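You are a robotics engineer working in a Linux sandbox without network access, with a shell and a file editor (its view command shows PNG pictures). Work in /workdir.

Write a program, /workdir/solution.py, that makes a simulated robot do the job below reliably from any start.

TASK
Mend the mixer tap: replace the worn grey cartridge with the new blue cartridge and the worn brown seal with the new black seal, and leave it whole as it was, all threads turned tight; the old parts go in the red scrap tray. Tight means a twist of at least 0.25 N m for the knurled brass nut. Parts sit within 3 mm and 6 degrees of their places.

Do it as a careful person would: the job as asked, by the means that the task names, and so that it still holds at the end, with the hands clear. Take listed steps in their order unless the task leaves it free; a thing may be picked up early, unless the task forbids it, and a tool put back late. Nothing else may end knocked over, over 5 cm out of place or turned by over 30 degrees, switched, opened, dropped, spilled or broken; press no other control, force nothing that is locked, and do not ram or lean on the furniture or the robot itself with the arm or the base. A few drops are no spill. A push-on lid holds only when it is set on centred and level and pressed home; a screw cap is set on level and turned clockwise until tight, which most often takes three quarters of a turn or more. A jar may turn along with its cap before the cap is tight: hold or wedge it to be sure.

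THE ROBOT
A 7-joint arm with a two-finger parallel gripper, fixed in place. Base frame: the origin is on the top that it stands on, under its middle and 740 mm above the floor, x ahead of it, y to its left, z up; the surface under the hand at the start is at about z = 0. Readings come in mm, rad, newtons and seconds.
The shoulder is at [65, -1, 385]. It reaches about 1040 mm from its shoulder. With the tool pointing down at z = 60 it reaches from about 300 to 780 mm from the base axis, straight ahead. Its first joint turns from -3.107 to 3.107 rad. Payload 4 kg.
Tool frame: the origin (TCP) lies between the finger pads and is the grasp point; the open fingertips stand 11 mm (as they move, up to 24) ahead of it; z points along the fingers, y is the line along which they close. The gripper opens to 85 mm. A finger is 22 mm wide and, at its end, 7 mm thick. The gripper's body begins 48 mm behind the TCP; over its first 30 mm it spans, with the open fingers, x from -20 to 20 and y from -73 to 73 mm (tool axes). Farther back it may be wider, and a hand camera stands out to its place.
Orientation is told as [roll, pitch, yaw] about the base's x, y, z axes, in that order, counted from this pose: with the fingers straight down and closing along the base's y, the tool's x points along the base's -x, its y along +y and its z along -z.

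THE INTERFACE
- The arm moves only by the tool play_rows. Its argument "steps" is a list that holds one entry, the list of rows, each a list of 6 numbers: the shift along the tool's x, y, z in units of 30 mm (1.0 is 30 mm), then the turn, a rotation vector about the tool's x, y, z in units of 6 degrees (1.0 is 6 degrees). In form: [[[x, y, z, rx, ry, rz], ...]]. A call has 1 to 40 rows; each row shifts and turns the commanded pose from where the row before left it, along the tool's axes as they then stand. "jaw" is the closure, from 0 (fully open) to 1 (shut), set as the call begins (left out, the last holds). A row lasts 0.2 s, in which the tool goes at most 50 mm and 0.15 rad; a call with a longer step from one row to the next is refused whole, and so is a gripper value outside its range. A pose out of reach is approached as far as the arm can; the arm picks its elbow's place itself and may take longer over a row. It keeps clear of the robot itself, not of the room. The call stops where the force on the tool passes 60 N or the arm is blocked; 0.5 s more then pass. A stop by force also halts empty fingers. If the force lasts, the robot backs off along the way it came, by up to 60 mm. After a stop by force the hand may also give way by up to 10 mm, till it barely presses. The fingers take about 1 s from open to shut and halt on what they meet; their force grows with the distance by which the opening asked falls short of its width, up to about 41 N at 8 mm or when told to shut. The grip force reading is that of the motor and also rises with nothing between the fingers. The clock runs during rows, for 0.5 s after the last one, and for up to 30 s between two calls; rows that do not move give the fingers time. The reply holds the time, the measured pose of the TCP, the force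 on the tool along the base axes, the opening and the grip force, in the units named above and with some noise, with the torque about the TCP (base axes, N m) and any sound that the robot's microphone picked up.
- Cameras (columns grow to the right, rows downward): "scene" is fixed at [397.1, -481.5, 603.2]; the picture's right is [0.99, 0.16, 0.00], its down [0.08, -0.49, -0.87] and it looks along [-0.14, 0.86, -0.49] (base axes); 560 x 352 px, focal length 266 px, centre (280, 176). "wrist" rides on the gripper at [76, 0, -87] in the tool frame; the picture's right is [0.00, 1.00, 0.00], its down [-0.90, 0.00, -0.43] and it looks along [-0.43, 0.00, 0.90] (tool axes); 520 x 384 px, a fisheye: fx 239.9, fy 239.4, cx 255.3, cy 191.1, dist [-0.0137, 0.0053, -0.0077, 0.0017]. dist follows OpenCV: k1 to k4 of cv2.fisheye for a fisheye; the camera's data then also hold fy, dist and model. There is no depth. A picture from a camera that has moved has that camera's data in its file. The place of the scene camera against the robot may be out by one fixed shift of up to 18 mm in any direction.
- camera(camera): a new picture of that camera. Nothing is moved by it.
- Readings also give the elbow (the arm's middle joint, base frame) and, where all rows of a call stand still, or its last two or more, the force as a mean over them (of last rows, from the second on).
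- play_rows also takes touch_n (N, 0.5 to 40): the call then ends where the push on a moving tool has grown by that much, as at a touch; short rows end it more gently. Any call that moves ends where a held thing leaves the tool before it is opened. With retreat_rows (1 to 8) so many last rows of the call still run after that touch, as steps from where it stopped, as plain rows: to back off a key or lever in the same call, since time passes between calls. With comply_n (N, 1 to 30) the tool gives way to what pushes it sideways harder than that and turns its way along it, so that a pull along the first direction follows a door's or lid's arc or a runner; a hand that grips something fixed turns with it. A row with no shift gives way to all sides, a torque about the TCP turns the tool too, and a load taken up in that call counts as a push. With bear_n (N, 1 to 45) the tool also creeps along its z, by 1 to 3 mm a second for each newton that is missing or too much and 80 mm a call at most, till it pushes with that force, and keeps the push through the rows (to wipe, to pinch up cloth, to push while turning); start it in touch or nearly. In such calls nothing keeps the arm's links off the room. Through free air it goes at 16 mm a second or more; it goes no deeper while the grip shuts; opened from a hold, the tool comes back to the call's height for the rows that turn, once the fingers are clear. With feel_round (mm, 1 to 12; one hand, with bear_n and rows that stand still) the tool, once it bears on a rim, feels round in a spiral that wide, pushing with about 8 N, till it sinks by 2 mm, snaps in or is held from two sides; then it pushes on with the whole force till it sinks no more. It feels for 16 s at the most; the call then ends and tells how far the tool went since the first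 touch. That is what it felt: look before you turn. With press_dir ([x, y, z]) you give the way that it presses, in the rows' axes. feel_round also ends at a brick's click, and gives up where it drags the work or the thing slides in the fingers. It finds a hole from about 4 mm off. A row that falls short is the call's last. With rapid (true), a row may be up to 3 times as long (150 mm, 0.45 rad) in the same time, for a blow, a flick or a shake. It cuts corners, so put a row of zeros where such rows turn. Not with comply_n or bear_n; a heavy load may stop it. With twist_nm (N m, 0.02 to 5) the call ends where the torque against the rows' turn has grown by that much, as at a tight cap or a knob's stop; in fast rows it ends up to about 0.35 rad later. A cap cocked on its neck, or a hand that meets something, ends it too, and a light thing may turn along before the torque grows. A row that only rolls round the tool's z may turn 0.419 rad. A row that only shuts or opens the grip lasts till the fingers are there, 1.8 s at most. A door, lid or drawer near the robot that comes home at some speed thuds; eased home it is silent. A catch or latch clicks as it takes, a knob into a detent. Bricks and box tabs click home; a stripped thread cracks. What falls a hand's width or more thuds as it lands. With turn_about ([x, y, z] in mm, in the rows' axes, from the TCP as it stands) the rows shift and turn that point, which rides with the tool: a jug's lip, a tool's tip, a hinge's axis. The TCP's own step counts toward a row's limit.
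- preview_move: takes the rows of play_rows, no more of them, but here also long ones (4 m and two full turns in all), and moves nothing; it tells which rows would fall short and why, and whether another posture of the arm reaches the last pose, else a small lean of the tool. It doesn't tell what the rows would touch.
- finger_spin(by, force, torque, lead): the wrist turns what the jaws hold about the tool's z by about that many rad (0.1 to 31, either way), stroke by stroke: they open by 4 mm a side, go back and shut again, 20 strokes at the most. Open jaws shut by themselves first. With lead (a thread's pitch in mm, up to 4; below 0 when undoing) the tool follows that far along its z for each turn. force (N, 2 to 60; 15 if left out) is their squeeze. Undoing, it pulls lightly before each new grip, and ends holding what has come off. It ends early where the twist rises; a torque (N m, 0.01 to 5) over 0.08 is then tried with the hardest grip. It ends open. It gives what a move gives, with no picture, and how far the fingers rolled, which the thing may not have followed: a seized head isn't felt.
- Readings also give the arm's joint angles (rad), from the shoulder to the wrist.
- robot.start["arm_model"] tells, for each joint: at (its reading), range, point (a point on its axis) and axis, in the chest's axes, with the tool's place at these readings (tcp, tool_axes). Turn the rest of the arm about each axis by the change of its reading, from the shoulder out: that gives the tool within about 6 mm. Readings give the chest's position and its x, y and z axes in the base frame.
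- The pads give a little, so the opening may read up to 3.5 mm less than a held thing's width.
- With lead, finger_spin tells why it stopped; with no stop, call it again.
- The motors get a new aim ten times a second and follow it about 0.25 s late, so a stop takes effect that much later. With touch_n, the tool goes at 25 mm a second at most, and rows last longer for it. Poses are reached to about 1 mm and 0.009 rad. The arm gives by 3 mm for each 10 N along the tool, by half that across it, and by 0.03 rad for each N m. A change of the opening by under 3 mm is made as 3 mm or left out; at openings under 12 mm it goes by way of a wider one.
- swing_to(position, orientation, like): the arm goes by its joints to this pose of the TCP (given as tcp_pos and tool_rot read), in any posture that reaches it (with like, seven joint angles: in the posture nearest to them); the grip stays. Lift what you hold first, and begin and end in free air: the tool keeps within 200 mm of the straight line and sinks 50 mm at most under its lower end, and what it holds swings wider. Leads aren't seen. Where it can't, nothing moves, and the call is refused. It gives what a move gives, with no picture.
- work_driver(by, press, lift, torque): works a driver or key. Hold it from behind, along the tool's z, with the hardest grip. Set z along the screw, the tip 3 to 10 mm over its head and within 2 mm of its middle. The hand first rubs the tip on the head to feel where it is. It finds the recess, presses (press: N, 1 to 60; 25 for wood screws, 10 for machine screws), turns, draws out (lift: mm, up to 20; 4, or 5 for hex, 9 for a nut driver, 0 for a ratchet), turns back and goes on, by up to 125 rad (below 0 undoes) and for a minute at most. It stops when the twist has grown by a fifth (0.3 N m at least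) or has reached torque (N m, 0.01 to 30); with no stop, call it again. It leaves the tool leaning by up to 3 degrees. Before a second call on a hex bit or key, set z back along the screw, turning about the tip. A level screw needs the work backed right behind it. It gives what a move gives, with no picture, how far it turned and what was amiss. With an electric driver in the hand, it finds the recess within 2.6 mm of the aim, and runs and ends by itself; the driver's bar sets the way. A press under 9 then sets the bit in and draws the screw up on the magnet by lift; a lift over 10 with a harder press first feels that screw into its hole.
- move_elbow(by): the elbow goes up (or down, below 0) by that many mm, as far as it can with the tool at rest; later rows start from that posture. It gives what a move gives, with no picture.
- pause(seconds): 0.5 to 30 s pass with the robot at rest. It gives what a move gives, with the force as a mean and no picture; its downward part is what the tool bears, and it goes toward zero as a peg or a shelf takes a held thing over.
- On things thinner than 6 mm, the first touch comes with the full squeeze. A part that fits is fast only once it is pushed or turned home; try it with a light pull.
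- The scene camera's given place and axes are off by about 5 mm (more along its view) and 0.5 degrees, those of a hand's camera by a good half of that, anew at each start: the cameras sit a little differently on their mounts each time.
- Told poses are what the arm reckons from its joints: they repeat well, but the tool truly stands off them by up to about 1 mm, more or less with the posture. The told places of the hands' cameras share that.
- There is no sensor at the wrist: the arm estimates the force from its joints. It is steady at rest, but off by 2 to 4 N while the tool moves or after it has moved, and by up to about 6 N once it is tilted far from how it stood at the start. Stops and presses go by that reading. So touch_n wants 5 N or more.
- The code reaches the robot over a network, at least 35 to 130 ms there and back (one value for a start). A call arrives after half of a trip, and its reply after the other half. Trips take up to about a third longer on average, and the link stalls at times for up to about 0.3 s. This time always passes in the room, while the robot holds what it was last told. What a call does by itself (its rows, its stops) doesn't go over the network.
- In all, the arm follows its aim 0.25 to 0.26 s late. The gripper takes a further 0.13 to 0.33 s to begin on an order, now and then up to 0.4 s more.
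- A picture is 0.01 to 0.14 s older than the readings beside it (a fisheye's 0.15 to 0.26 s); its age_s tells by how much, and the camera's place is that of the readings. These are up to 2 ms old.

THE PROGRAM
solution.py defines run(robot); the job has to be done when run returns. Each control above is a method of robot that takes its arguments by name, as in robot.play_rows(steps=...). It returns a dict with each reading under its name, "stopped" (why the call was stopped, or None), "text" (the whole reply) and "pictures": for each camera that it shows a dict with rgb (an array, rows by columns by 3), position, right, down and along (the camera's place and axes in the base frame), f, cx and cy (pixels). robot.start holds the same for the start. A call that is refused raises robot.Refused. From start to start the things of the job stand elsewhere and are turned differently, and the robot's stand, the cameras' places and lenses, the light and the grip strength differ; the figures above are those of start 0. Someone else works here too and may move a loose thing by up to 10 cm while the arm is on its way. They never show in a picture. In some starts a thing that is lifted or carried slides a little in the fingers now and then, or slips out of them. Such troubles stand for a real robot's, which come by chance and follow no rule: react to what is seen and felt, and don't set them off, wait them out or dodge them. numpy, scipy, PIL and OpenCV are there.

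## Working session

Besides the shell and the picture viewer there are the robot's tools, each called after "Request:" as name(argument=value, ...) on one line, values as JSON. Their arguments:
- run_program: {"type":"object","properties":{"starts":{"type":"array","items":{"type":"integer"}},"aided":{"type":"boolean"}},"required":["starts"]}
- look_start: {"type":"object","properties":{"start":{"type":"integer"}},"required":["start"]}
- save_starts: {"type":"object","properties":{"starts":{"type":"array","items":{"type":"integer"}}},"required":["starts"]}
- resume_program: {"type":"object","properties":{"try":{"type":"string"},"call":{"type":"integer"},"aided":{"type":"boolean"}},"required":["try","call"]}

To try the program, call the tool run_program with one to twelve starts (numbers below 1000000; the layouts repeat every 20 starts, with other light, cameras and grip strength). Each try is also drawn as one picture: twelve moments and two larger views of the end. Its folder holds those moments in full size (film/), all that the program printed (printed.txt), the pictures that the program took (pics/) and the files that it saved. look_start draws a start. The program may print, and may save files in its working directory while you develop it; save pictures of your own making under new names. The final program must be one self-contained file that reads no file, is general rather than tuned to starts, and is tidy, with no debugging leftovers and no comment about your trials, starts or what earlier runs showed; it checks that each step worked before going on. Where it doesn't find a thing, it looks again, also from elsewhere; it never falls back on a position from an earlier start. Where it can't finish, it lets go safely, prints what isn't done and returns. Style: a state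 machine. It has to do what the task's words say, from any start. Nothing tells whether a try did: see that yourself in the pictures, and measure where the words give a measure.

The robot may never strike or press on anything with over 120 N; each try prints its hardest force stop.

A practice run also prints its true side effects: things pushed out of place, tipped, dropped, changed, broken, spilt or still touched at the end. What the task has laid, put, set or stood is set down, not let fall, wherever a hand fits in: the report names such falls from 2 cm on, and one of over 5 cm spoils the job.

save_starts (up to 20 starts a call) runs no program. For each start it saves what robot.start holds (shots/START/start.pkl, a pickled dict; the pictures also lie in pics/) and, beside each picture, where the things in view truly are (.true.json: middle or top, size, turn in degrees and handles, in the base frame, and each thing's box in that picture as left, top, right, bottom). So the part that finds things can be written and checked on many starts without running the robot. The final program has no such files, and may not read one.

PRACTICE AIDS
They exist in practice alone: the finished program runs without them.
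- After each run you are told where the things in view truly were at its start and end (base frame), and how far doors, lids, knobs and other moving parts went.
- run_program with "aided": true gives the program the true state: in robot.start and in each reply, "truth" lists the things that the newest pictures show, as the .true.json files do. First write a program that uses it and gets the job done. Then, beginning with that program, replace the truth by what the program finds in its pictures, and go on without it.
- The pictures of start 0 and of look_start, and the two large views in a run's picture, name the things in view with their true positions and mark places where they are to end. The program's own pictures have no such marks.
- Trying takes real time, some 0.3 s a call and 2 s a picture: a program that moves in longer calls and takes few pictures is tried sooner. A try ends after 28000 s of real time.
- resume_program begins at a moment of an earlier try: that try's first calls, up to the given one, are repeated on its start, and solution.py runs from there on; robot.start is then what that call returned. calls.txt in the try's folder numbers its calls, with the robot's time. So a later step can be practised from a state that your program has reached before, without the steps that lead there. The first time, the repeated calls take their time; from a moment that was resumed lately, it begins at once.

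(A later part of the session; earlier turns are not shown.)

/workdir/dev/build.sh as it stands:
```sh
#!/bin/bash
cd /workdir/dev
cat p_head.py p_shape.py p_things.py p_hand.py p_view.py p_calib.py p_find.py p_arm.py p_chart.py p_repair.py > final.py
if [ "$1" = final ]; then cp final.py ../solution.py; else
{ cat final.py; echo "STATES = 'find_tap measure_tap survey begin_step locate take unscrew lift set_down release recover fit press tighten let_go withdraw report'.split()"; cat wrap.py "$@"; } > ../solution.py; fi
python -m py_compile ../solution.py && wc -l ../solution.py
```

```bash
cd /workdir/dev; cat p_repair.py
```

```text
# ---------------------------------------------------------------- the workplace

SURE, LIKELY = 0.27, 0.12       # likenesses at which a search ends at once, and at all
HIGH = 340.0                    # a height at which the hand clears everything


class Bench:
    """What is known of the workplace, and the moves and looks that rest on it."""

    def __init__(self, arm):
        self.arm = arm
        self.mount, self.white = np.zeros(6), white_of(arm.reply["pictures"]["wrist"])
        self.tap, self.parts = make_tap(), make_parts()
        self.scrap_tray, self.spares_tray = make_tray("scrap tray", "red"), make_tray("spares tray", "grey")
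        self.clutter = None
        self.yaw = 0.0              # the hand's yaw for work on the tap: the camera over the spout
        self.load = np.zeros((0, 3))    # the points of what the hand holds, in the tool's frame

    def known(self, things, but=None):
        return [thing for thing in things if thing.pose is not None and thing is not but]

    def chart(self, but=None, margin=0.0):
        things = [self.tap, self.scrap_tray, self.spares_tray, *self.parts]
        return self.clutter.including(self.known(things, but), margin)

    def floors(self, points):
        """The heights of the level tops (table, plate, tray) under these points."""
        heights = np.zeros(len(points))
        for thing, half, height in ((self.tap, PLATE, PLATE[2]), (self.scrap_tray, TRAY, TRAY_FLOOR),
                                    (self.spares_tray, TRAY, TRAY_FLOOR)):
            if thing.pose is not None:
                heights[(np.abs(apply(np.linalg.inv(thing.pose), points)) < half)[:, :2].all(1)] = height
        return heights

    def on_tap(self, part):
        return part.pose is not None and part.pose[2, 3] > 45 and apart(part.pose[:3, 3], self.tap.pose[:3, 3]) < 25

    def in_scrap_tray(self, part):
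        points = apply(relative(self.scrap_tray.pose, part.pose), part.shape.hull)
        return (np.abs(points[:, :2]) < TRAY[:2]).all() and points[:, 2].min() < TRAY_FLOOR + 5

    def seat_of(self, part):
        return shifted(self.tap.pose, part.seat * Z)

    def over_tap(self, height, swing=0.0):
        return frame(self.tap.pose[:3, 3] + height * Z, attitude(self.yaw + swing))

    def as_in_tap(self, part):
        """The part with only those of its edges that the tap leaves to be seen."""
        shape, cartridge = part.shape.screened(self.tap.shape, -part.seat), self.parts[-2]
        if part.shape is not cartridge.shape:
            shape = shape.screened(cartridge.shape, cartridge.seat - part.seat)
        return replace(part, shape=shape)

    # ------------------------------------------------------------ moving

    def way_to(self, goal):
        """The poses to the goal over all that is in the way; a held part is kept low."""
        arm = self.arm
        margin, step = (10, 18) if arm.holding else (20, 35)
        poses = [arm.aim, *arm.line(arm.aim, goal, step)]
        if self.clutter is None:
            return [leaned_into_reach(pose) for pose in poses[1:]]
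        points = np.vstack([hand_points(round(arm.opening)), self.load[:len(self.load) * arm.holding]])
        chart = self.chart(margin=margin)
        needed = np.array([pose[2, 3] + margin - chart.clearance(apply(pose, points)) for pose in poses])
        heights = np.maximum(maximum_filter1d(needed, 3), [pose[2, 3] for pose in poses])
        if arm.holding:
            heights[1:-1] = np.maximum(maximum_filter1d(needed, 3), min(arm.aim[2, 3], goal[2, 3]))[1:-1]
        heights = np.minimum(np.maximum.accumulate(heights), np.maximum.accumulate(heights[::-1])[::-1])
        corners = [leaned_into_reach(shifted(pose, (z - pose[2, 3]) * Z)) for pose, z in zip(poses, heights)]
        return [pose for start, end in zip([arm.aim, *corners], [*corners, goal])
                if not np.allclose(start, end, atol=0.02) for pose in arm.line(start, end, 1.3 * step, 0.148)]

    def travel(self, goal):
        for _ in range(2):
            if self.arm.follow(self.way_to(goal)) or np.linalg.norm((self.arm.tool - goal)[:3, 3]) < 10:
                return
            self.arm.shift(40 * Z)
        raise Failed("the hand does not get to where it is needed")

    def lookout(self, spot, height, backs=(0,)):
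        """Free poses over the spot, all at one yaw, each so far back that the camera comes nearer."""
        chart, best = self.chart(margin=12), (math.inf, None)
        for swing in np.arange(-4, 4) * math.pi / 4:
            cost, poses = 30 * abs(swing), []
            for back in backs:
                rotation = attitude(self.yaw + swing)
                pose = leaned_into_reach(frame([*spot[:2], height] - back * rotation[:, 0], rotation))
                lift = max(0.0, 12 - chart.clearance(apply(pose, hand_points(WIDE_OPEN))))
                poses.append(leaned_into_reach(shifted(pose, lift * Z)))
                cost += lift + 300 * angle_between(poses[-1][:3, 2], -Z) + 1000 * (not in_reach(poses[-1]))
            best = min(best, (cost, poses), key=lambda item: item[0])
        return best[1]

    # ------------------------------------------------------------ looking

    def look(self, tool=None, hide=()):
        """A view from that pose, without the fingers and the given clouds of points."""
        if tool is not None:
            self.travel(tool)
        view = View(self.arm.picture(), self.mount, self.white)
        for low, high in finger_boxes(self.arm.opening):
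            view.cover(apply(self.arm.tool, grid(*(spread(a, b, 8) for a, b in zip(low, high)))), 1)
        for points in hide:
            view.cover(points)
        return view

    def others(self, part):
        """The clouds of points of all that stands in the way when the part is sought on the table."""
        hull = self.tap.shape.hull[self.tap.shape.hull[:, 2] > PLATE[2] + 1]
        return ([apply(self.tap.pose, hull[hull[:, 1] < -26]), apply(self.tap.pose, hull[hull[:, 1] >= -26])]
                + [apply(other.pose, other.shape.hull) for other in self.known(self.parts, part)])

    def follow_tray(self, tray, view):
        """Find the tray again where it was or near there; the result tells how far it has moved."""
        pose = refine(tray, [view], tray.pose, SLIDING)
        score = likeness(tray, [view], pose)
        if score < 0.25:
            spots = tray.pose[:3, 3] + grid([-70, 0, 70], [-70, 0, 70], [0])
            other = refine(tray, [view], candidates(tray, view, spots, 40, True)[0][1], SLIDING)
            if likeness(tray, [view], other) > max(1.4 * score, LIKELY):
                pose = other
            elif score < LIKELY:
                return 0.0
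        moved, tray.pose = apart(pose[:3, 3], tray.pose[:3, 3]), pose
        return moved

    def examine(self, part, spot):
        """The likeness and pose of the part near a spot on the table, and the two views of it."""
        height = min(2 * part.radius, 70) + 50
        views = [self.look(tool, self.others(part)) for tool in self.lookout(spot, height, (105, -10))]
        for tray in self.known([self.scrap_tray, self.spares_tray]):
            if apart(tray.place, spot) < 130:
                self.follow_tray(tray, views[0])
        spot = np.array([*spot[:2], self.floors([spot])[0]])
        score, pose = identify(part, views, [spot], 25)
        if pose is not None:
            pose = at_rest(part, views, pose, self.floors([apply(pose, part.middle)])[0])
        return score, pose, views

    def examine_tap(self, part):
        """The same for a part that may be caught on the tap, at any height."""
        views = [self.look(tool) for tool in self.lookout(self.tap.pose[:3, 3], 190, (90, -10))]
        spots = [self.tap.pose[:3, 3] + z * Z for z in spread(part.seat, STEM_TOP, 12)]
        score, pose = identify(self.as_in_tap(part), views, spots, 8, True)
        return score * self.on_tap(replace(part, pose=pose)), pose, views

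    def sightings(self, part, last_seen):
        """The spots on the table at which the part seems to lie, in wide views from several places."""
        places = [(0, -150), (250, -100), (-250, -100), (120, 30), (-120, 30), (450, -100), (-450, -100)]
        places = sorted((apply(self.tap.pose, [x, y, 0]) for x, y in places), key=lambda p: apart(p, last_seen))
        tried = []
        for place in [last_seen, *places]:
            out = (place - SHOULDER) * [1, 1, 0]
            place = SHOULDER + unit(out) * np.clip(np.linalg.norm(out), 300, 680)
            view = self.look(self.lookout(place, 240)[0], self.others(part))
            spots = likely_spots(part, view)
            spots = spots[self.clutter.at(spots) < 40][:12]
            if "grey" in part.colours:
                for thing in self.known([self.tap, self.spares_tray]):
                    spots = np.vstack([spots, apply(thing.pose, grid([-54, -18, 18, 54], [-38, 0, 38], [0]))])
            spots[:, 2] = self.floors(spots)
            spots = [spot for spot in spots if apart(spot, view.eye) < 400]
            for score, pose in distinct(part, candidates(part, view, spots, 22), 2, 30):
                spot = apply(pose, part.middle)
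                if score > 0.05 and all(apart(spot, other) > 15 for other in tried):
                    tried.append(spot)
                    yield spot

    def search(self, part, last_seen):
        """Find the part, first where it was; the result is the views that show it."""
        def findings():
            if apart(last_seen, self.tap.pose[:3, 3]) < 45:
                yield self.examine_tap(part)
            elif was_known:
                yield self.examine(part, last_seen)
            for spot in self.sightings(part, last_seen):
                yield self.examine(part, spot)

        was_known, best = part.pose is not None, (0.0, None, [])
        for finding in findings():
            best = max(best, finding, key=lambda item: item[0])
            if best[0] > SURE:
                break
        if best[0] < LIKELY:
            raise Failed(f"the {part.name} is not to be found")
        part.pose = best[1]
        return best[2]


# ---------------------------------------------------------------- the job

ASIDE, SCRAP, FITTED = "set aside", "in the scrap tray", "fitted"
THREAD = 6.0            # the nut's travel on its thread
PITCH = 1.5
TIGHT = 0.33            # N m
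PUSH = 30.0             # N, to press a part home
TRIES = 9               # grips for one step


class Repair:
    """The state machine. Each state is a method that does its work and returns the next state."""

    def __init__(self, robot):
        self.arm = Arm(robot)
        self.bench = Bench(self.arm)
        handle, shroud, nut, ring, old_seal, old_cartridge, new_cartridge, new_seal = self.bench.parts
        self.nut, self.old_seal, self.cartridges = nut, old_seal, (old_cartridge, new_cartridge)
        scrapping = [(old_seal, SCRAP), (old_cartridge, SCRAP)]
        self.steps = ([(part, ASIDE) for part in (handle, shroud, nut, ring)] + scrapping
                      + [(part, FITTED) for part in (new_cartridge, new_seal, ring, nut, shroud, handle)]
                      + scrapping)
        self.placed = set()         # the parts that were set down, or pressed home, where they belong
        self.seen_seats = {}        # the heights at which the seats' parts showed before the repair
        self.tries = self.misses = self.slides = 0
        self.last_seen, self.views, self.seated = None, [], False
        self.grip = self.held = self.as_gripped = None

    @property
    def part(self):
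        return self.steps[0][0]

    @property
    def goal(self):
        return self.steps[0][1]

    def run(self):
        state = self.find_tap
        while state:
            try:
                state = state()
            except Slipped:
                state = self.recover
            except (Failed, self.arm.robot.Refused) as reason:
                print(f"Stopped: {reason}.")
                state = self.report if state in (self.let_go, self.withdraw) else self.let_go

    # ------------------------------------------------------------ getting ready

    def find_tap(self):
        """Look round for the red tray, and for the tap near it."""
        arm, bench = self.arm, self.bench
        tap, tray = bench.tap, bench.scrap_tray
        arm.shift(max(0.0, HIGH - arm.aim[2, 3]) * Z)
        bearing, twist = heading(wrist_of(arm.aim)), np.clip(arm.reply["joint angles"][6], -2.4, 2.4)

        def over(point, yaw=None):
            yaw = heading(point - SHOULDER) - math.pi + twist if yaw is None else yaw
            return leaned_into_reach(frame([*point[:2], HIGH], attitude(yaw)))

        swings = np.clip(bearing + np.array([0, -0.7, -1.4, -2.1, -1.0, 0.0, 0.7, 1.4, 2.1]), -2, 2)
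        for place in [arm.aim[:3, 3], *(SHOULDER + 500 * level(swing) for swing in swings)]:
            view = bench.look(over(place))
            for _, pose in candidates(tray, view, likely_spots(tray, view)[:3], 40, True)[:1]:
                view = bench.look(over(pose[:3, 3]))
                score, tray.pose = candidates(tray, view, [pose[:3, 3]], 70, True)[0]
                if score < LIKELY:
                    continue
                spots = tray.pose[:3, 3] + grid(spread(-300, 300, 60), spread(-300, 300, 60), [0])
                patches = view.project(spots[:, None] + grid([-20, 0, 20], [-20, 0, 20], [0]))
                spots = [spot for spot, grey in zip(spots, sample(view.mask("grey"), patches).mean(1))
                         if grey > 0.3 and apart(spot, tray.place) < 300]
                for _, pose in distinct(tap, candidates(tap, view, spots, 35, True), 3, 60):
                    bench.yaw = heading(pose[:3, 0]) + math.pi / 2
                    bench.yaw += math.pi * (abs(twist_of(over(pose[:3, 3], bench.yaw))) > 2.6)
                    self.views = [bench.look(over(apply(pose, -60 * Y), bench.yaw))]
                    score, pose = candidates(tap, self.views[0], [apply(pose, tap.middle * [1, 1, 0])], 35, True)[0]
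                    tap.pose = refine(tap, self.views, pose, SLIDING)
                    if score > 0.15 and find_dots(self.views[0], apply(bench.seat_of(self.part), DOTS), 10)[1] > 0.04:
                        return self.measure_tap
        raise Failed("the tap is not to be found")

    def stroke_ends(self):
        """The swings from the working yaw between which the wrist can make half a turn."""
        twist = twist_of(self.bench.over_tap(100))
        low = np.clip(twist - math.pi * (twist > 0), -2.6, 2.6 - math.pi) - twist
        return low, low + math.pi

    def measure_tap(self):
        """Look at the tap from several sides, to learn its place and that of the camera."""
        arm, bench = self.arm, self.bench
        near, far = sorted(self.stroke_ends(), key=abs)
        views = []
        for height, share in ((260, 0), (260, 0.5), (260, 1), (165, 1), (165, 0.5), (165, 0)):
            bench.travel(bench.over_tap(height, near + share * (far - near)))
< truncated lines 289-321 >
....tap.place)
        bench.clutter.mark_clutter(self.views, bench.known(
            [bench.tap, bench.scrap_tray, bench.spares_tray, *bench.parts]))
        return self.begin_step

    # ------------------------------------------------------------ one step

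    def begin_step(self):
        if not self.steps:
            return self.withdraw
        self.tries = self.misses = self.slides = 0
        self.last_seen = self.bench.tap.place
        return self.locate

    def is_seated(self):
        """Look whether the part sits in its place in the tap."""
        part, bench = self.part, self.bench
        bench.travel(bench.over_tap(170))
        self.arm.raise_elbow()
        self.arm.settle(bench.over_tap(170))
        self.views, shown = [bench.look()], bench.as_in_tap(part)
        pose = refine(shown, self.views, bench.seat_of(part), (0.3, 0.3, 4, 0, 0, 0.1), (6, 3, 1.5, 1))
        if likeness(shown, self.views, pose) < LIKELY or abs(pose[2, 3] - part.seat) > 4.5:
            return False
        if abs(pose[2, 3] - self.seen_seats.setdefault(part.seat, pose[2, 3])) > 2:
            return False
        part.pose = bench.seat_of(part)
        return True

    def locate(self):
        """Find the part, and judge from where it is whether the step is done."""
        part, bench = self.part, self.bench
        self.arm.open(WIDE_OPEN)
        if part.pose is not None:
            self.last_seen = part.place if not bench.on_tap(part) else part.pose[:3, 3]
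        self.seated = apart(self.last_seen, bench.tap.pose[:3, 3]) < 45 and self.is_seated()
        if not self.seated:
            self.views = bench.search(part, self.last_seen)
        if self.goal == ASIDE:
            done = not bench.on_tap(part)
        else:
            done = part in self.placed and (self.seated if self.goal == FITTED else bench.in_scrap_tray(part))
        if done:
            print(f"The {part.name} is {self.goal}.")
            self.steps.pop(0)
            return self.begin_step
        self.tries += 1
        if self.tries > TRIES:
            raise Failed(f"the {part.name} does not get {self.goal}")
        return self.take

    def plan_set_down(self, held, grip, position):
        """The tool's poses at which the held part can be let go on the table or in the scrap tray."""
        part, bench = self.part, self.bench
        if self.goal == SCRAP:
            spots, floor = apply(bench.scrap_tray.pose, grid(spread(-40, 40, 10), spread(-24, 24, 12), [0])), TRAY_FLOOR
            margins = (12, 5, 0)
        else:
            spots, floor = apply(bench.tap.pose, grid(spread(-320, 320, 20), spread(-300, 0, 20), [0])), 0.0
            spots = [spot for spot in spots if 330 < apart(spot, SHOULDER) < 660]
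            margins = (24, 10)
        spots = [(apart(spot, position), spot) for spot in spots]
        yaw = yaw_and_lean(grip.tool)[0]
        for margin in margins:
            yield from set_downs(part, held, grip, spots, floor, yaw, bench.chart(part, margin))

    def choose_grip(self):
        part, bench = self.part, self.bench
        yaw = bench.yaw
        if part.symmetry and tilt_of(part.pose) < 0.5:
            yaw += wrap((heading(part.pose[:3, 0]) - heading(bench.tap.pose[:3, 0])) * math.tau / part.symmetry
                        ) * part.symmetry / math.tau
        yaw += self.misses * math.pi / 3 * (not self.seated)
        for grip in islice(grips(part, yaw, self.goal == FITTED, bench.chart(part)), 12):
            if self.seated or next(self.plan_set_down(relative(grip.tool, part.pose), grip, part.place), None) is not None:
                return grip
        raise Failed(f"there is no room to grip the {part.name}")

    def depth_of(self, held):
        """How far the hand has to draw back till its fingertips are clear of the part."""
        return fingertips(0) - apply(held, self.part.shape.hull)[:, 2].min() + 12

    def take(self):
        """Grip the part, after a last look from close by."""
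        part, arm, bench = self.part, self.arm, self.bench
        grip = self.choose_grip()
        held = relative(grip.tool, part.pose)
        back = -max(self.depth_of(held), 40) * grip.tool[:3, 2]
        arm.open(grip.width + PLAY)
        bench.travel(shifted(grip.tool, back))
        arm.raise_elbow()
        arm.settle(shifted(grip.tool, back))
        if not bench.on_tap(part):
            view = bench.look(hide=bench.others(part))
            if likeness(part, [view], refine(part, [view], part.pose, SLIDING)) < LIKELY:
                self.misses += 1
                return self.locate
            pose = refine(part, [*self.views, view, view], part.pose, SLIDING)
            grip.tool = shifted(grip.tool, apply(pose, part.waist * Z) - apply(part.pose, part.waist * Z))
            part.pose = pose
        arm.move(grip.tool, 5, touch_n=12)
        if np.linalg.norm((arm.tool - grip.tool)[:3, 3]) < 3:
            arm.settle(grip.tool)
            held = relative(arm.tool, part.pose)
            arm.shut()
            soft = part.flat and part.width < 34
            if (10 if soft else grip.width - 4) < arm.opening < grip.width + 2.5:
                self.grip, self.held = grip, shifted(held, -apply(held, part.waist * Z) * Y * (grip.width == part.width))
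                bench.load, arm.holding = apply(self.held, part.shape.hull), True
                self.placed.discard(part)
                return self.unscrew if part is self.nut and bench.on_tap(part) else self.lift
            arm.open(grip.width + PLAY)
        arm.move(shifted(grip.tool, back))
        self.misses += 1
        return self.locate

    def regrip(self, tool):
        """Open, swing round to that pose and grip the nut again."""
        self.arm.open(self.part.width + PLAY)
        self.arm.roll(twist_of(tool) - twist_of(self.arm.aim), step=0.41)
        self.arm.settle(tool, 0.6)
        self.arm.shut()
        self.arm.holding = True

    def unscrew(self):
        """Undo the nut by half turns, till it follows a light pull."""
        arm, bench = self.arm, self.bench
        low, _ = self.stroke_ends()
        height, lowest = arm.aim[2, 3], self.part.seat + self.held[2, 3]
        needed = round(2 * (lowest + THREAD - height) / PITCH) + 1 if height < lowest + THREAD - 2 else 0
        for stroke in range(needed + 6):
            if stroke >= needed:
                if arm.shift(9 * Z, 3, touch_n=14):
                    arm.roll(twist_of(bench.over_tap(height)) - twist_of(arm.aim), 3)
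                    return self.lift
                arm.move(shifted(arm.aim, (height - arm.aim[2, 3]) * Z))
            self.regrip(bench.over_tap(height, low))
            rise = np.clip(lowest + THREAD - height, 0, PITCH / 2)
            arm.roll(math.pi, rise)
            height += rise
        raise Failed("the nut does not come off")

    def lift(self):
        """Draw the part off the tap, or off the table, and choose where it goes."""
        part, arm, bench = self.part, self.arm, self.bench
        square = (self.held[:3, :3] @ self.grip.up)[2] < -math.cos(SQUARE) and abs(self.grip.up[2]) > 0.9
        to_tap = self.goal == FITTED and square
        if to_tap:
            if self.grip.up[2] < 0:
                self.held = turned(self.held, turn(math.pi * Y), apply(self.held, part.middle))
            self.as_gripped = fit_in_hand(part, bench.look(), arm.tool, self.held, arm.opening)
        on_tap, part.pose = bench.on_tap(part), None
        if on_tap:
            drawn = arm.shift(22 * Z, 4)
            if drawn and part.flat and self.seated and part.width < 34:
                drawn = self.grip_deeper()
            if not (drawn and arm.move(shifted(arm.aim, max(0, self.entry() - (arm.aim @ self.held)[2, 3]) * Z), 8)):
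                return self.release
        return self.fit if to_tap else self.set_down

    def grip_deeper(self):
        """A seal that is off its seat goes oval and would spring from the fingertips."""
        arm = self.arm
        arm.open(self.part.width + 9)
        arm.settle(shifted(arm.aim, -12 * Z))
        arm.shut()
        arm.holding = True
        self.held = shifted(self.held, -9 * Z)
        return True

    def entry(self):
        """The height at which the part's foot is clear of the tap."""
        return 7 + (self.bench.tap.shape.height if self.part in self.cartridges else STEM_TOP)

    def set_down(self):
        """Put the part on a free spot of the table, or in the scrap tray, till it touches."""
        arm, bench = self.arm, self.bench
        for _ in range(3):
            plans = islice(self.plan_set_down(self.held, self.grip, arm.aim[:3, 3]), 40)
            tool = next((tool for tool in plans if angle_between(tool[:3, 2], -Z) < 0.3
                         or arm.can_follow(arm.line(arm.aim, tool, 200, 0.3))), None)
            if tool is None:
                raise Failed(f"there is no room to set the {self.part.name} down")
            bench.travel(shifted(tool, (30 if self.goal == SCRAP else 12) * Z))
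            if self.goal != SCRAP or bench.follow_tray(
                    bench.scrap_tray, bench.look(hide=[apply(arm.tool, bench.load)])) < 4:
                break
        arm.move(shifted(tool, -12 * Z), 2, touch_n=7)
        arm.ease_off()
        if self.goal == SCRAP:
            self.placed.add(self.part)
        return self.release

    def release(self):
        arm = self.arm
        self.part.pose = arm.tool @ self.held
        arm.open(self.grip.width + PLAY)
        arm.shift(-self.depth_of(self.held) * arm.aim[:3, 2], 12)
        return self.locate

    def recover(self):
        """The part has slipped out: let it come to rest and look for it from there."""
        arm = self.arm
        print(f"The {self.part.name} has slipped out of the fingers.")
        self.part.pose, self.last_seen = None, arm.tool[:3, 3] * [1, 1, 0]
        self.placed.discard(self.part)
        arm.open(self.grip.width + PLAY)
        arm.shift(50 * Z)
        arm.reply = arm.robot.pause(seconds=2)
        return self.locate

    # ------------------------------------------------------------ putting together

    def tool_for(self, height):
        """The tool's pose that holds the part over its seat, with its foot at that height."""
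        part, bench = self.part, self.bench
        seat = shifted(bench.tap.pose, height * Z)
        held = turned(self.held, turn(turn_onto(self.held[:3, 2], -Z)), apply(self.held, part.waist * Z))
        off = wrap(bench.yaw - yaw_and_lean(seat @ np.linalg.inv(held))[0])
        swings = np.arange(-2, 3) * part.symmetry if part.symmetry else [off]
        tools = [seat @ frame(rotation=turn(swing * Z)) @ np.linalg.inv(held) for swing in swings]
        tool = min(tools, key=lambda tool: abs(wrap(yaw_and_lean(tool)[0] - bench.yaw)) + 9 * (not in_reach(tool)))
        return frame(tool[:3, 3], attitude(yaw_and_lean(tool)[0]))

    def fit(self):
        """Bring the part over the tap, see that it has not slid, and press it home."""
        part, arm, bench = self.part, self.arm, self.bench
        bench.travel(self.tool_for(self.entry()))
        arm.settle(self.tool_for(self.entry()))
        (before, clear), (now, score) = self.as_gripped, fit_in_hand(
            part, bench.look(), arm.tool, self.held, arm.opening)
        if (abs(now[0] - before[0]) > 1.8 or score < 0.35 * clear) and self.slides < 2:
            self.slides += 1
            return self.set_down
        if part in self.cartridges:
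            self.held = self.held @ frame(rotation=turn((now[2] + before[2]) / 2 * Z))
        arm.settle(self.tool_for(self.entry()), 0.3)
        home = self.tool_for(part.seat + THREAD * (part is self.nut))
        for width in (2, 3, 4):
            arm.move(shifted(arm.aim, (home[2, 3] - 3 - arm.aim[2, 3]) * Z), 3, touch_n=10)
            if arm.tool[2, 3] < home[2, 3] + 1.5:
                break
            arm.bear(PUSH / 2, feel_round=width)
            if part.symmetry and arm.tool[2, 3] > home[2, 3] + 1.5:
                arm.bear(12, np.repeat([0.03, -0.03, 0.03], [4, 8, 4]))
        if part is self.nut:
            arm.ease_off()
            return self.tighten if arm.tool[2, 3] < home[2, 3] + 4 else self.release
        if not part.flat:
            arm.bear(PUSH, [0] * 8)
        arm.ease_off()
        self.placed.add(part)
        return self.press if part.flat else self.release

    def press(self):
        """Press a ring home with the fingertips, on both sides of the cartridge's neck."""
        part, arm, bench = self.part, self.arm, self.bench
        part.pose, opening = bench.seat_of(part), 25
        arm.open(part.width + PLAY)
        arm.move(bench.over_tap(STEM_TOP + 20))
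        arm.open(opening)
        arm.settle(arm.aim)
        arm.move(bench.over_tap(part.seat + part.shape.height + fingertips(opening) - 6), 3, touch_n=10)
        arm.bear(PUSH, [0] * 8)
        arm.ease_off()
        arm.move(bench.over_tap(STEM_TOP + 35), 12)
        return self.locate

    def tighten(self):
        """Screw the nut down by half turns, till its twist has twice shown that it is tight."""
        arm, bench = self.arm, self.bench
        _, high = self.stroke_ends()
        lowest = self.part.seat + self.held[2, 3]
        height, turned_by, proofs = lowest + THREAD, 0.0, 0
        for _ in range(16):
            self.regrip(bench.over_tap(height, high))
            near_end = turned_by > (THREAD / PITCH - 0.3) * math.tau
            angle, start = 0.6 if proofs else math.pi, twist_of(arm.tool)
            sink = min(PITCH * angle / math.tau, height - lowest)
            arm.roll(-angle, -sink - 0.5, 0.08 if near_end or proofs else 0.3, twist_nm=0.4)
            height, turned_by = height - sink, turned_by + start - twist_of(arm.tool)
            proofs = proofs + 1 if arm.stopped or abs(arm.reply["ft_torque"][2]) > TIGHT else 0
            if proofs == 2:
                self.placed.add(self.part)
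                break
        return self.release

    # ------------------------------------------------------------ the end

    def let_go(self):
        """Lower what is still held till it touches, and open the fingers."""
        arm = self.arm
        if arm.holding:
            arm.holding = False
            arm.shift(-arm.aim[2, 3] * Z, 5, touch_n=8)
            arm.ease_off()
            arm.open(self.grip.width + PLAY)
            arm.shift(-self.depth_of(self.held) * arm.aim[:3, 2], 12)
        return self.withdraw

    def withdraw(self):
        self.arm.move(leaned_into_reach(shifted(self.arm.aim, max(0.0, 280 - self.arm.aim[2, 3]) * Z)))
        return self.report

    def report(self):
        left = dict.fromkeys(f"{part.name} {goal}" for part, goal in self.steps
                             if goal != SCRAP or part not in self.placed or part is self.part)
        print("Not done: " + "; ".join(left) + "." if left else "The tap is mended.")


def run(robot):
    Repair(robot).run()
```

```bash
cd /workdir/dev; sed -n 280,330p p_repair.py; ./build.sh; ls ../runs | tail -5
```

```text
        return low, low + math.pi

    def measure_tap(self):
        """Look at the tap from several sides, to learn its place and that of the camera."""
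        arm, bench = self.arm, self.bench
        near, far = sorted(self.stroke_ends(), key=abs)
        views = []
        for height, share in ((260, 0), (260, 0.5), (260, 1), (165, 1), (165, 0.5), (165, 0)):
            bench.travel(bench.over_tap(height, near + share * (far - near)))
            arm.raise_elbow()
            views.append(bench.look())
        bench.mount, bench.tap.pose, miss = calibrate(views, bench.tap, DOTS + self.part.seat * Z)
        if miss > 0.5:
            self.misses += 1
            if self.misses > 2:
                raise Failed("the views of the tap do not agree")
            return self.find_tap
        bench.yaw += wrap(2 * (heading(bench.tap.pose[:3, 0]) + math.pi / 2 - bench.yaw)) / 2
        self.views[0].remount(bench.mount)
        self.views += views
        return self.survey

    def survey(self):
        """Note the spares, the trays and the free parts of the table."""
        bench = self.bench
        *fitted, cartridge, seal = bench.parts
        for part in fitted:
            part.pose = bench.seat_of(part)
        bench.follow_tray(bench.scrap_tray, self.views[1])

        def spot_best(thing, spots_in, reach):
            poses = [refine(thing, self.views[:4], pose, SLIDING) for view in self.views[:4]
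                     for _, pose in distinct(thing, candidates(thing, view, spots_in(view), reach, True), 2, 30)]
            score, pose = max([(likeness(thing, self.views[:4], pose), pose) for pose in poses] + [(0, None)],
                              key=lambda item: item[0])
            thing.pose = pose if score > 0.06 else None

        spot_best(cartridge, lambda view: likely_spots(cartridge, view)[:8] + TRAY_FLOOR * Z, 30)
        if cartridge.pose is not None:
            spot_best(bench.spares_tray, lambda view: [cartridge.place * [1, 1, 0]], 55)
        spot_best(seal, lambda view: likely_spots(seal, view)[:12] + TRAY_FLOOR * Z, 15)
        bench.clutter = Chart(bench.tap.place)
        bench.clutter.mark_clutter(self.views, bench.known(
            [bench.tap, bench.scrap_tray, bench.spares_tray, *bench.parts]))
        return self.begin_step

    # ------------------------------------------------------------ one step

    def begin_step(self):
        if not self.steps:
            return self.withdraw
1659 ../solution.py
019_start33
019_start34
019_start36
019_start37
019_start38
```

Request:
run_program(starts=[0,1,2,3], aided=true)

```text
start 0: the program ran to its end; ended at 150 s after 105 calls; force stops 0; side effects: none; picture: runs/020_start0/film.png
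truly, at the start (base frame, mm): new blue cartridge middle [293.0, 247.0, 40.0], turned 29.0 degrees; new black seal middle [242.0, 219.0, 8.0], turned 29.0 degrees; chrome shroud middle [327.0, 449.0, 87.0], turned 41.0 degrees; mixer handle middle [348.0, 425.0, 119.0], turned 41.0 degrees; red scrap tray top [485.0, 557.0, 4.0], turned 41.0 degrees; tap leaflet middle [233.0, 643.0, 133.0], turned 26.0 degrees
truly, at the end (base frame, mm): new blue cartridge middle [293.0, 247.0, 40.0], turned 29.0 degrees; new black seal middle [242.0, 219.0, 8.0], turned 29.0 degrees; chrome shroud middle [432.0, 327.0, 19.0], turned 41.0 degrees; mixer handle middle [237.0, 370.0, 13.0], turned 71.0 degrees; knurled brass nut middle [327.0, 449.0, 85.0], turned 41.0 degrees; worn grey cartridge middle [327.0, 449.0, 89.0], turned 41.0 degrees; red scrap tray top [485.0, 557.0, 4.0], turned 41.0 degrees; tap leaflet middle [233.0, 643.0, 133.0], turned 26.0 degrees; red scrap tray middle [485.0, 557.0, 8.0], turned 41.0 degrees; spares tray middle [266.0, 232.0, 8.0], turned 29.0 degrees
crash
left 12

start 1: the program ran to its end; ended at 1012 s after 745 calls; force stops 0; side effects: none; picture: runs/020_start1/film.png
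truly, at the start (base frame, mm): new blue cartridge middle [362.0, 241.0, 40.0], turned -6.0 degrees; new black seal middle [304.0, 247.0, 8.0], turned -6.0 degrees; chrome shroud middle [502.0, 285.0, 87.0], turned 2.0 degrees; mixer handle middle [503.0, 254.0, 119.0], turned 2.0 degrees; red scrap tray top [693.0, 271.0, 4.0], turned 2.0 degrees; tap leaflet middle [395.0, 521.0, 133.0], turned -15.0 degrees; spares tray middle [332.0, 244.0, 8.0], turned -6.0 degrees
truly, at the end (base frame, mm): new blue cartridge middle [503.0, 286.0, 89.0], turned 2.0 degrees; chrome shroud middle [502.0, 285.0, 87.0], turned 1.0 degrees; mixer handle middle [513.0, 132.0, 51.0], turned -2.0 degrees; worn grey cartridge middle [714.0, 272.0, 40.0], turned -2.0 degrees; worn brown seal middle [670.0, 283.0, 8.0], turned -1.0 degrees; red scrap tray top [695.0, 271.0, 4.0], turned 2.0 degrees; spares tray middle [332.0, 244.0, 8.0], turned -6.0 degrees; tap leaflet middle [395.0, 521.0, 133.0], turned -15.0 degrees; red scrap tray middle [695.0, 271.0, 8.0], turned 2.0 degrees
left 3

start 2: the program ran to its end; ended at 159 s after 124 calls; force stops 0; side effects: none; picture: runs/020_start2/film.png
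truly, at the start (base frame, mm): new blue cartridge middle [382.0, -116.0, 40.0], turned -40.0 degrees; new black seal middle [337.0, -79.0, 8.0], turned -40.0 degrees; chrome shroud middle [571.0, -110.0, 87.0], turned -39.0 degrees; mixer handle middle [551.0, -135.0, 119.0], turned -39.0 degrees; red scrap tray top [706.0, -246.0, 4.0], turned -39.0 degrees; tap leaflet middle [661.0, 61.0, 133.0], turned -47.0 degrees; spares tray middle [359.0, -97.0, 8.0], turned -40.0 degrees; red scrap tray middle [706.0, -246.0, 8.0], turned -39.0 degrees
truly, at the end (base frame, mm): new blue cartridge middle [382.0, -116.0, 40.0], turned -40.0 degrees; new black seal middle [337.0, -79.0, 8.0], turned -40.0 degrees; chrome shroud middle [540.0, -241.0, 19.0], turned 21.0 degrees; mixer handle middle [477.0, -35.0, 13.0], turned -9.0 degrees; knurled brass nut middle [571.0, -110.0, 85.0], turned -39.0 degrees; worn grey cartridge middle [571.0, -110.0, 89.0], turned -39.0 degrees; red scrap tray top [706.0, -246.0, 4.0], turned -39.0 degrees; tap leaflet middle [661.0, 61.0, 133.0], turned -47.0 degrees; red scrap tray middle [706.0, -246.0, 8.0], turned -39.0 degrees; spares tray middle [359.0, -97.0, 8.0], turned -40.0 degrees
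crash
left 12

start 3: the program ran to its end; ended at 154 s after 111 calls; force stops 0; side effects: none; picture: runs/020_start3/film.png
truly, at the start (base frame, mm): new blue cartridge middle [314.0, 263.0, 40.0], turned -15.0 degrees; new black seal middle [258.0, 278.0, 8.0], turned -15.0 degrees; chrome shroud middle [487.0, 213.0, 87.0], turned -7.0 degrees; mixer handle middle [483.0, 182.0, 119.0], turned -7.0 degrees; red scrap tray top [673.0, 171.0, 4.0], turned -7.0 degrees; tap leaflet middle [513.0, 449.0, 133.0], turned 0.0 degrees; spares tray middle [285.0, 271.0, 8.0], turned -15.0 degrees; red scrap tray middle [673.0, 171.0, 8.0], turned -7.0 degrees
truly, at the end (base frame, mm): new blue cartridge middle [314.0, 263.0, 40.0], turned -15.0 degrees; new black seal middle [258.0, 278.0, 8.0], turned -15.0 degrees; chrome shroud middle [532.0, 86.0, 19.0], turned 53.0 degrees; mixer handle middle [393.0, 104.0, 13.0], turned 53.0 degrees; knurled brass nut middle [487.0, 213.0, 85.0], turned -7.0 degrees; worn grey cartridge middle [487.0, 213.0, 89.0], turned -7.0 degrees; red scrap tray top [673.0, 171.0, 4.0], turned -7.0 degrees; red scrap tray middle [673.0, 171.0, 8.0], turned -7.0 degrees; tap leaflet middle [513.0, 449.0, 133.0], turned 0.0 degrees; spares tray middle [285.0, 271.0, 8.0], turned -15.0 degrees
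crash
left 12
```

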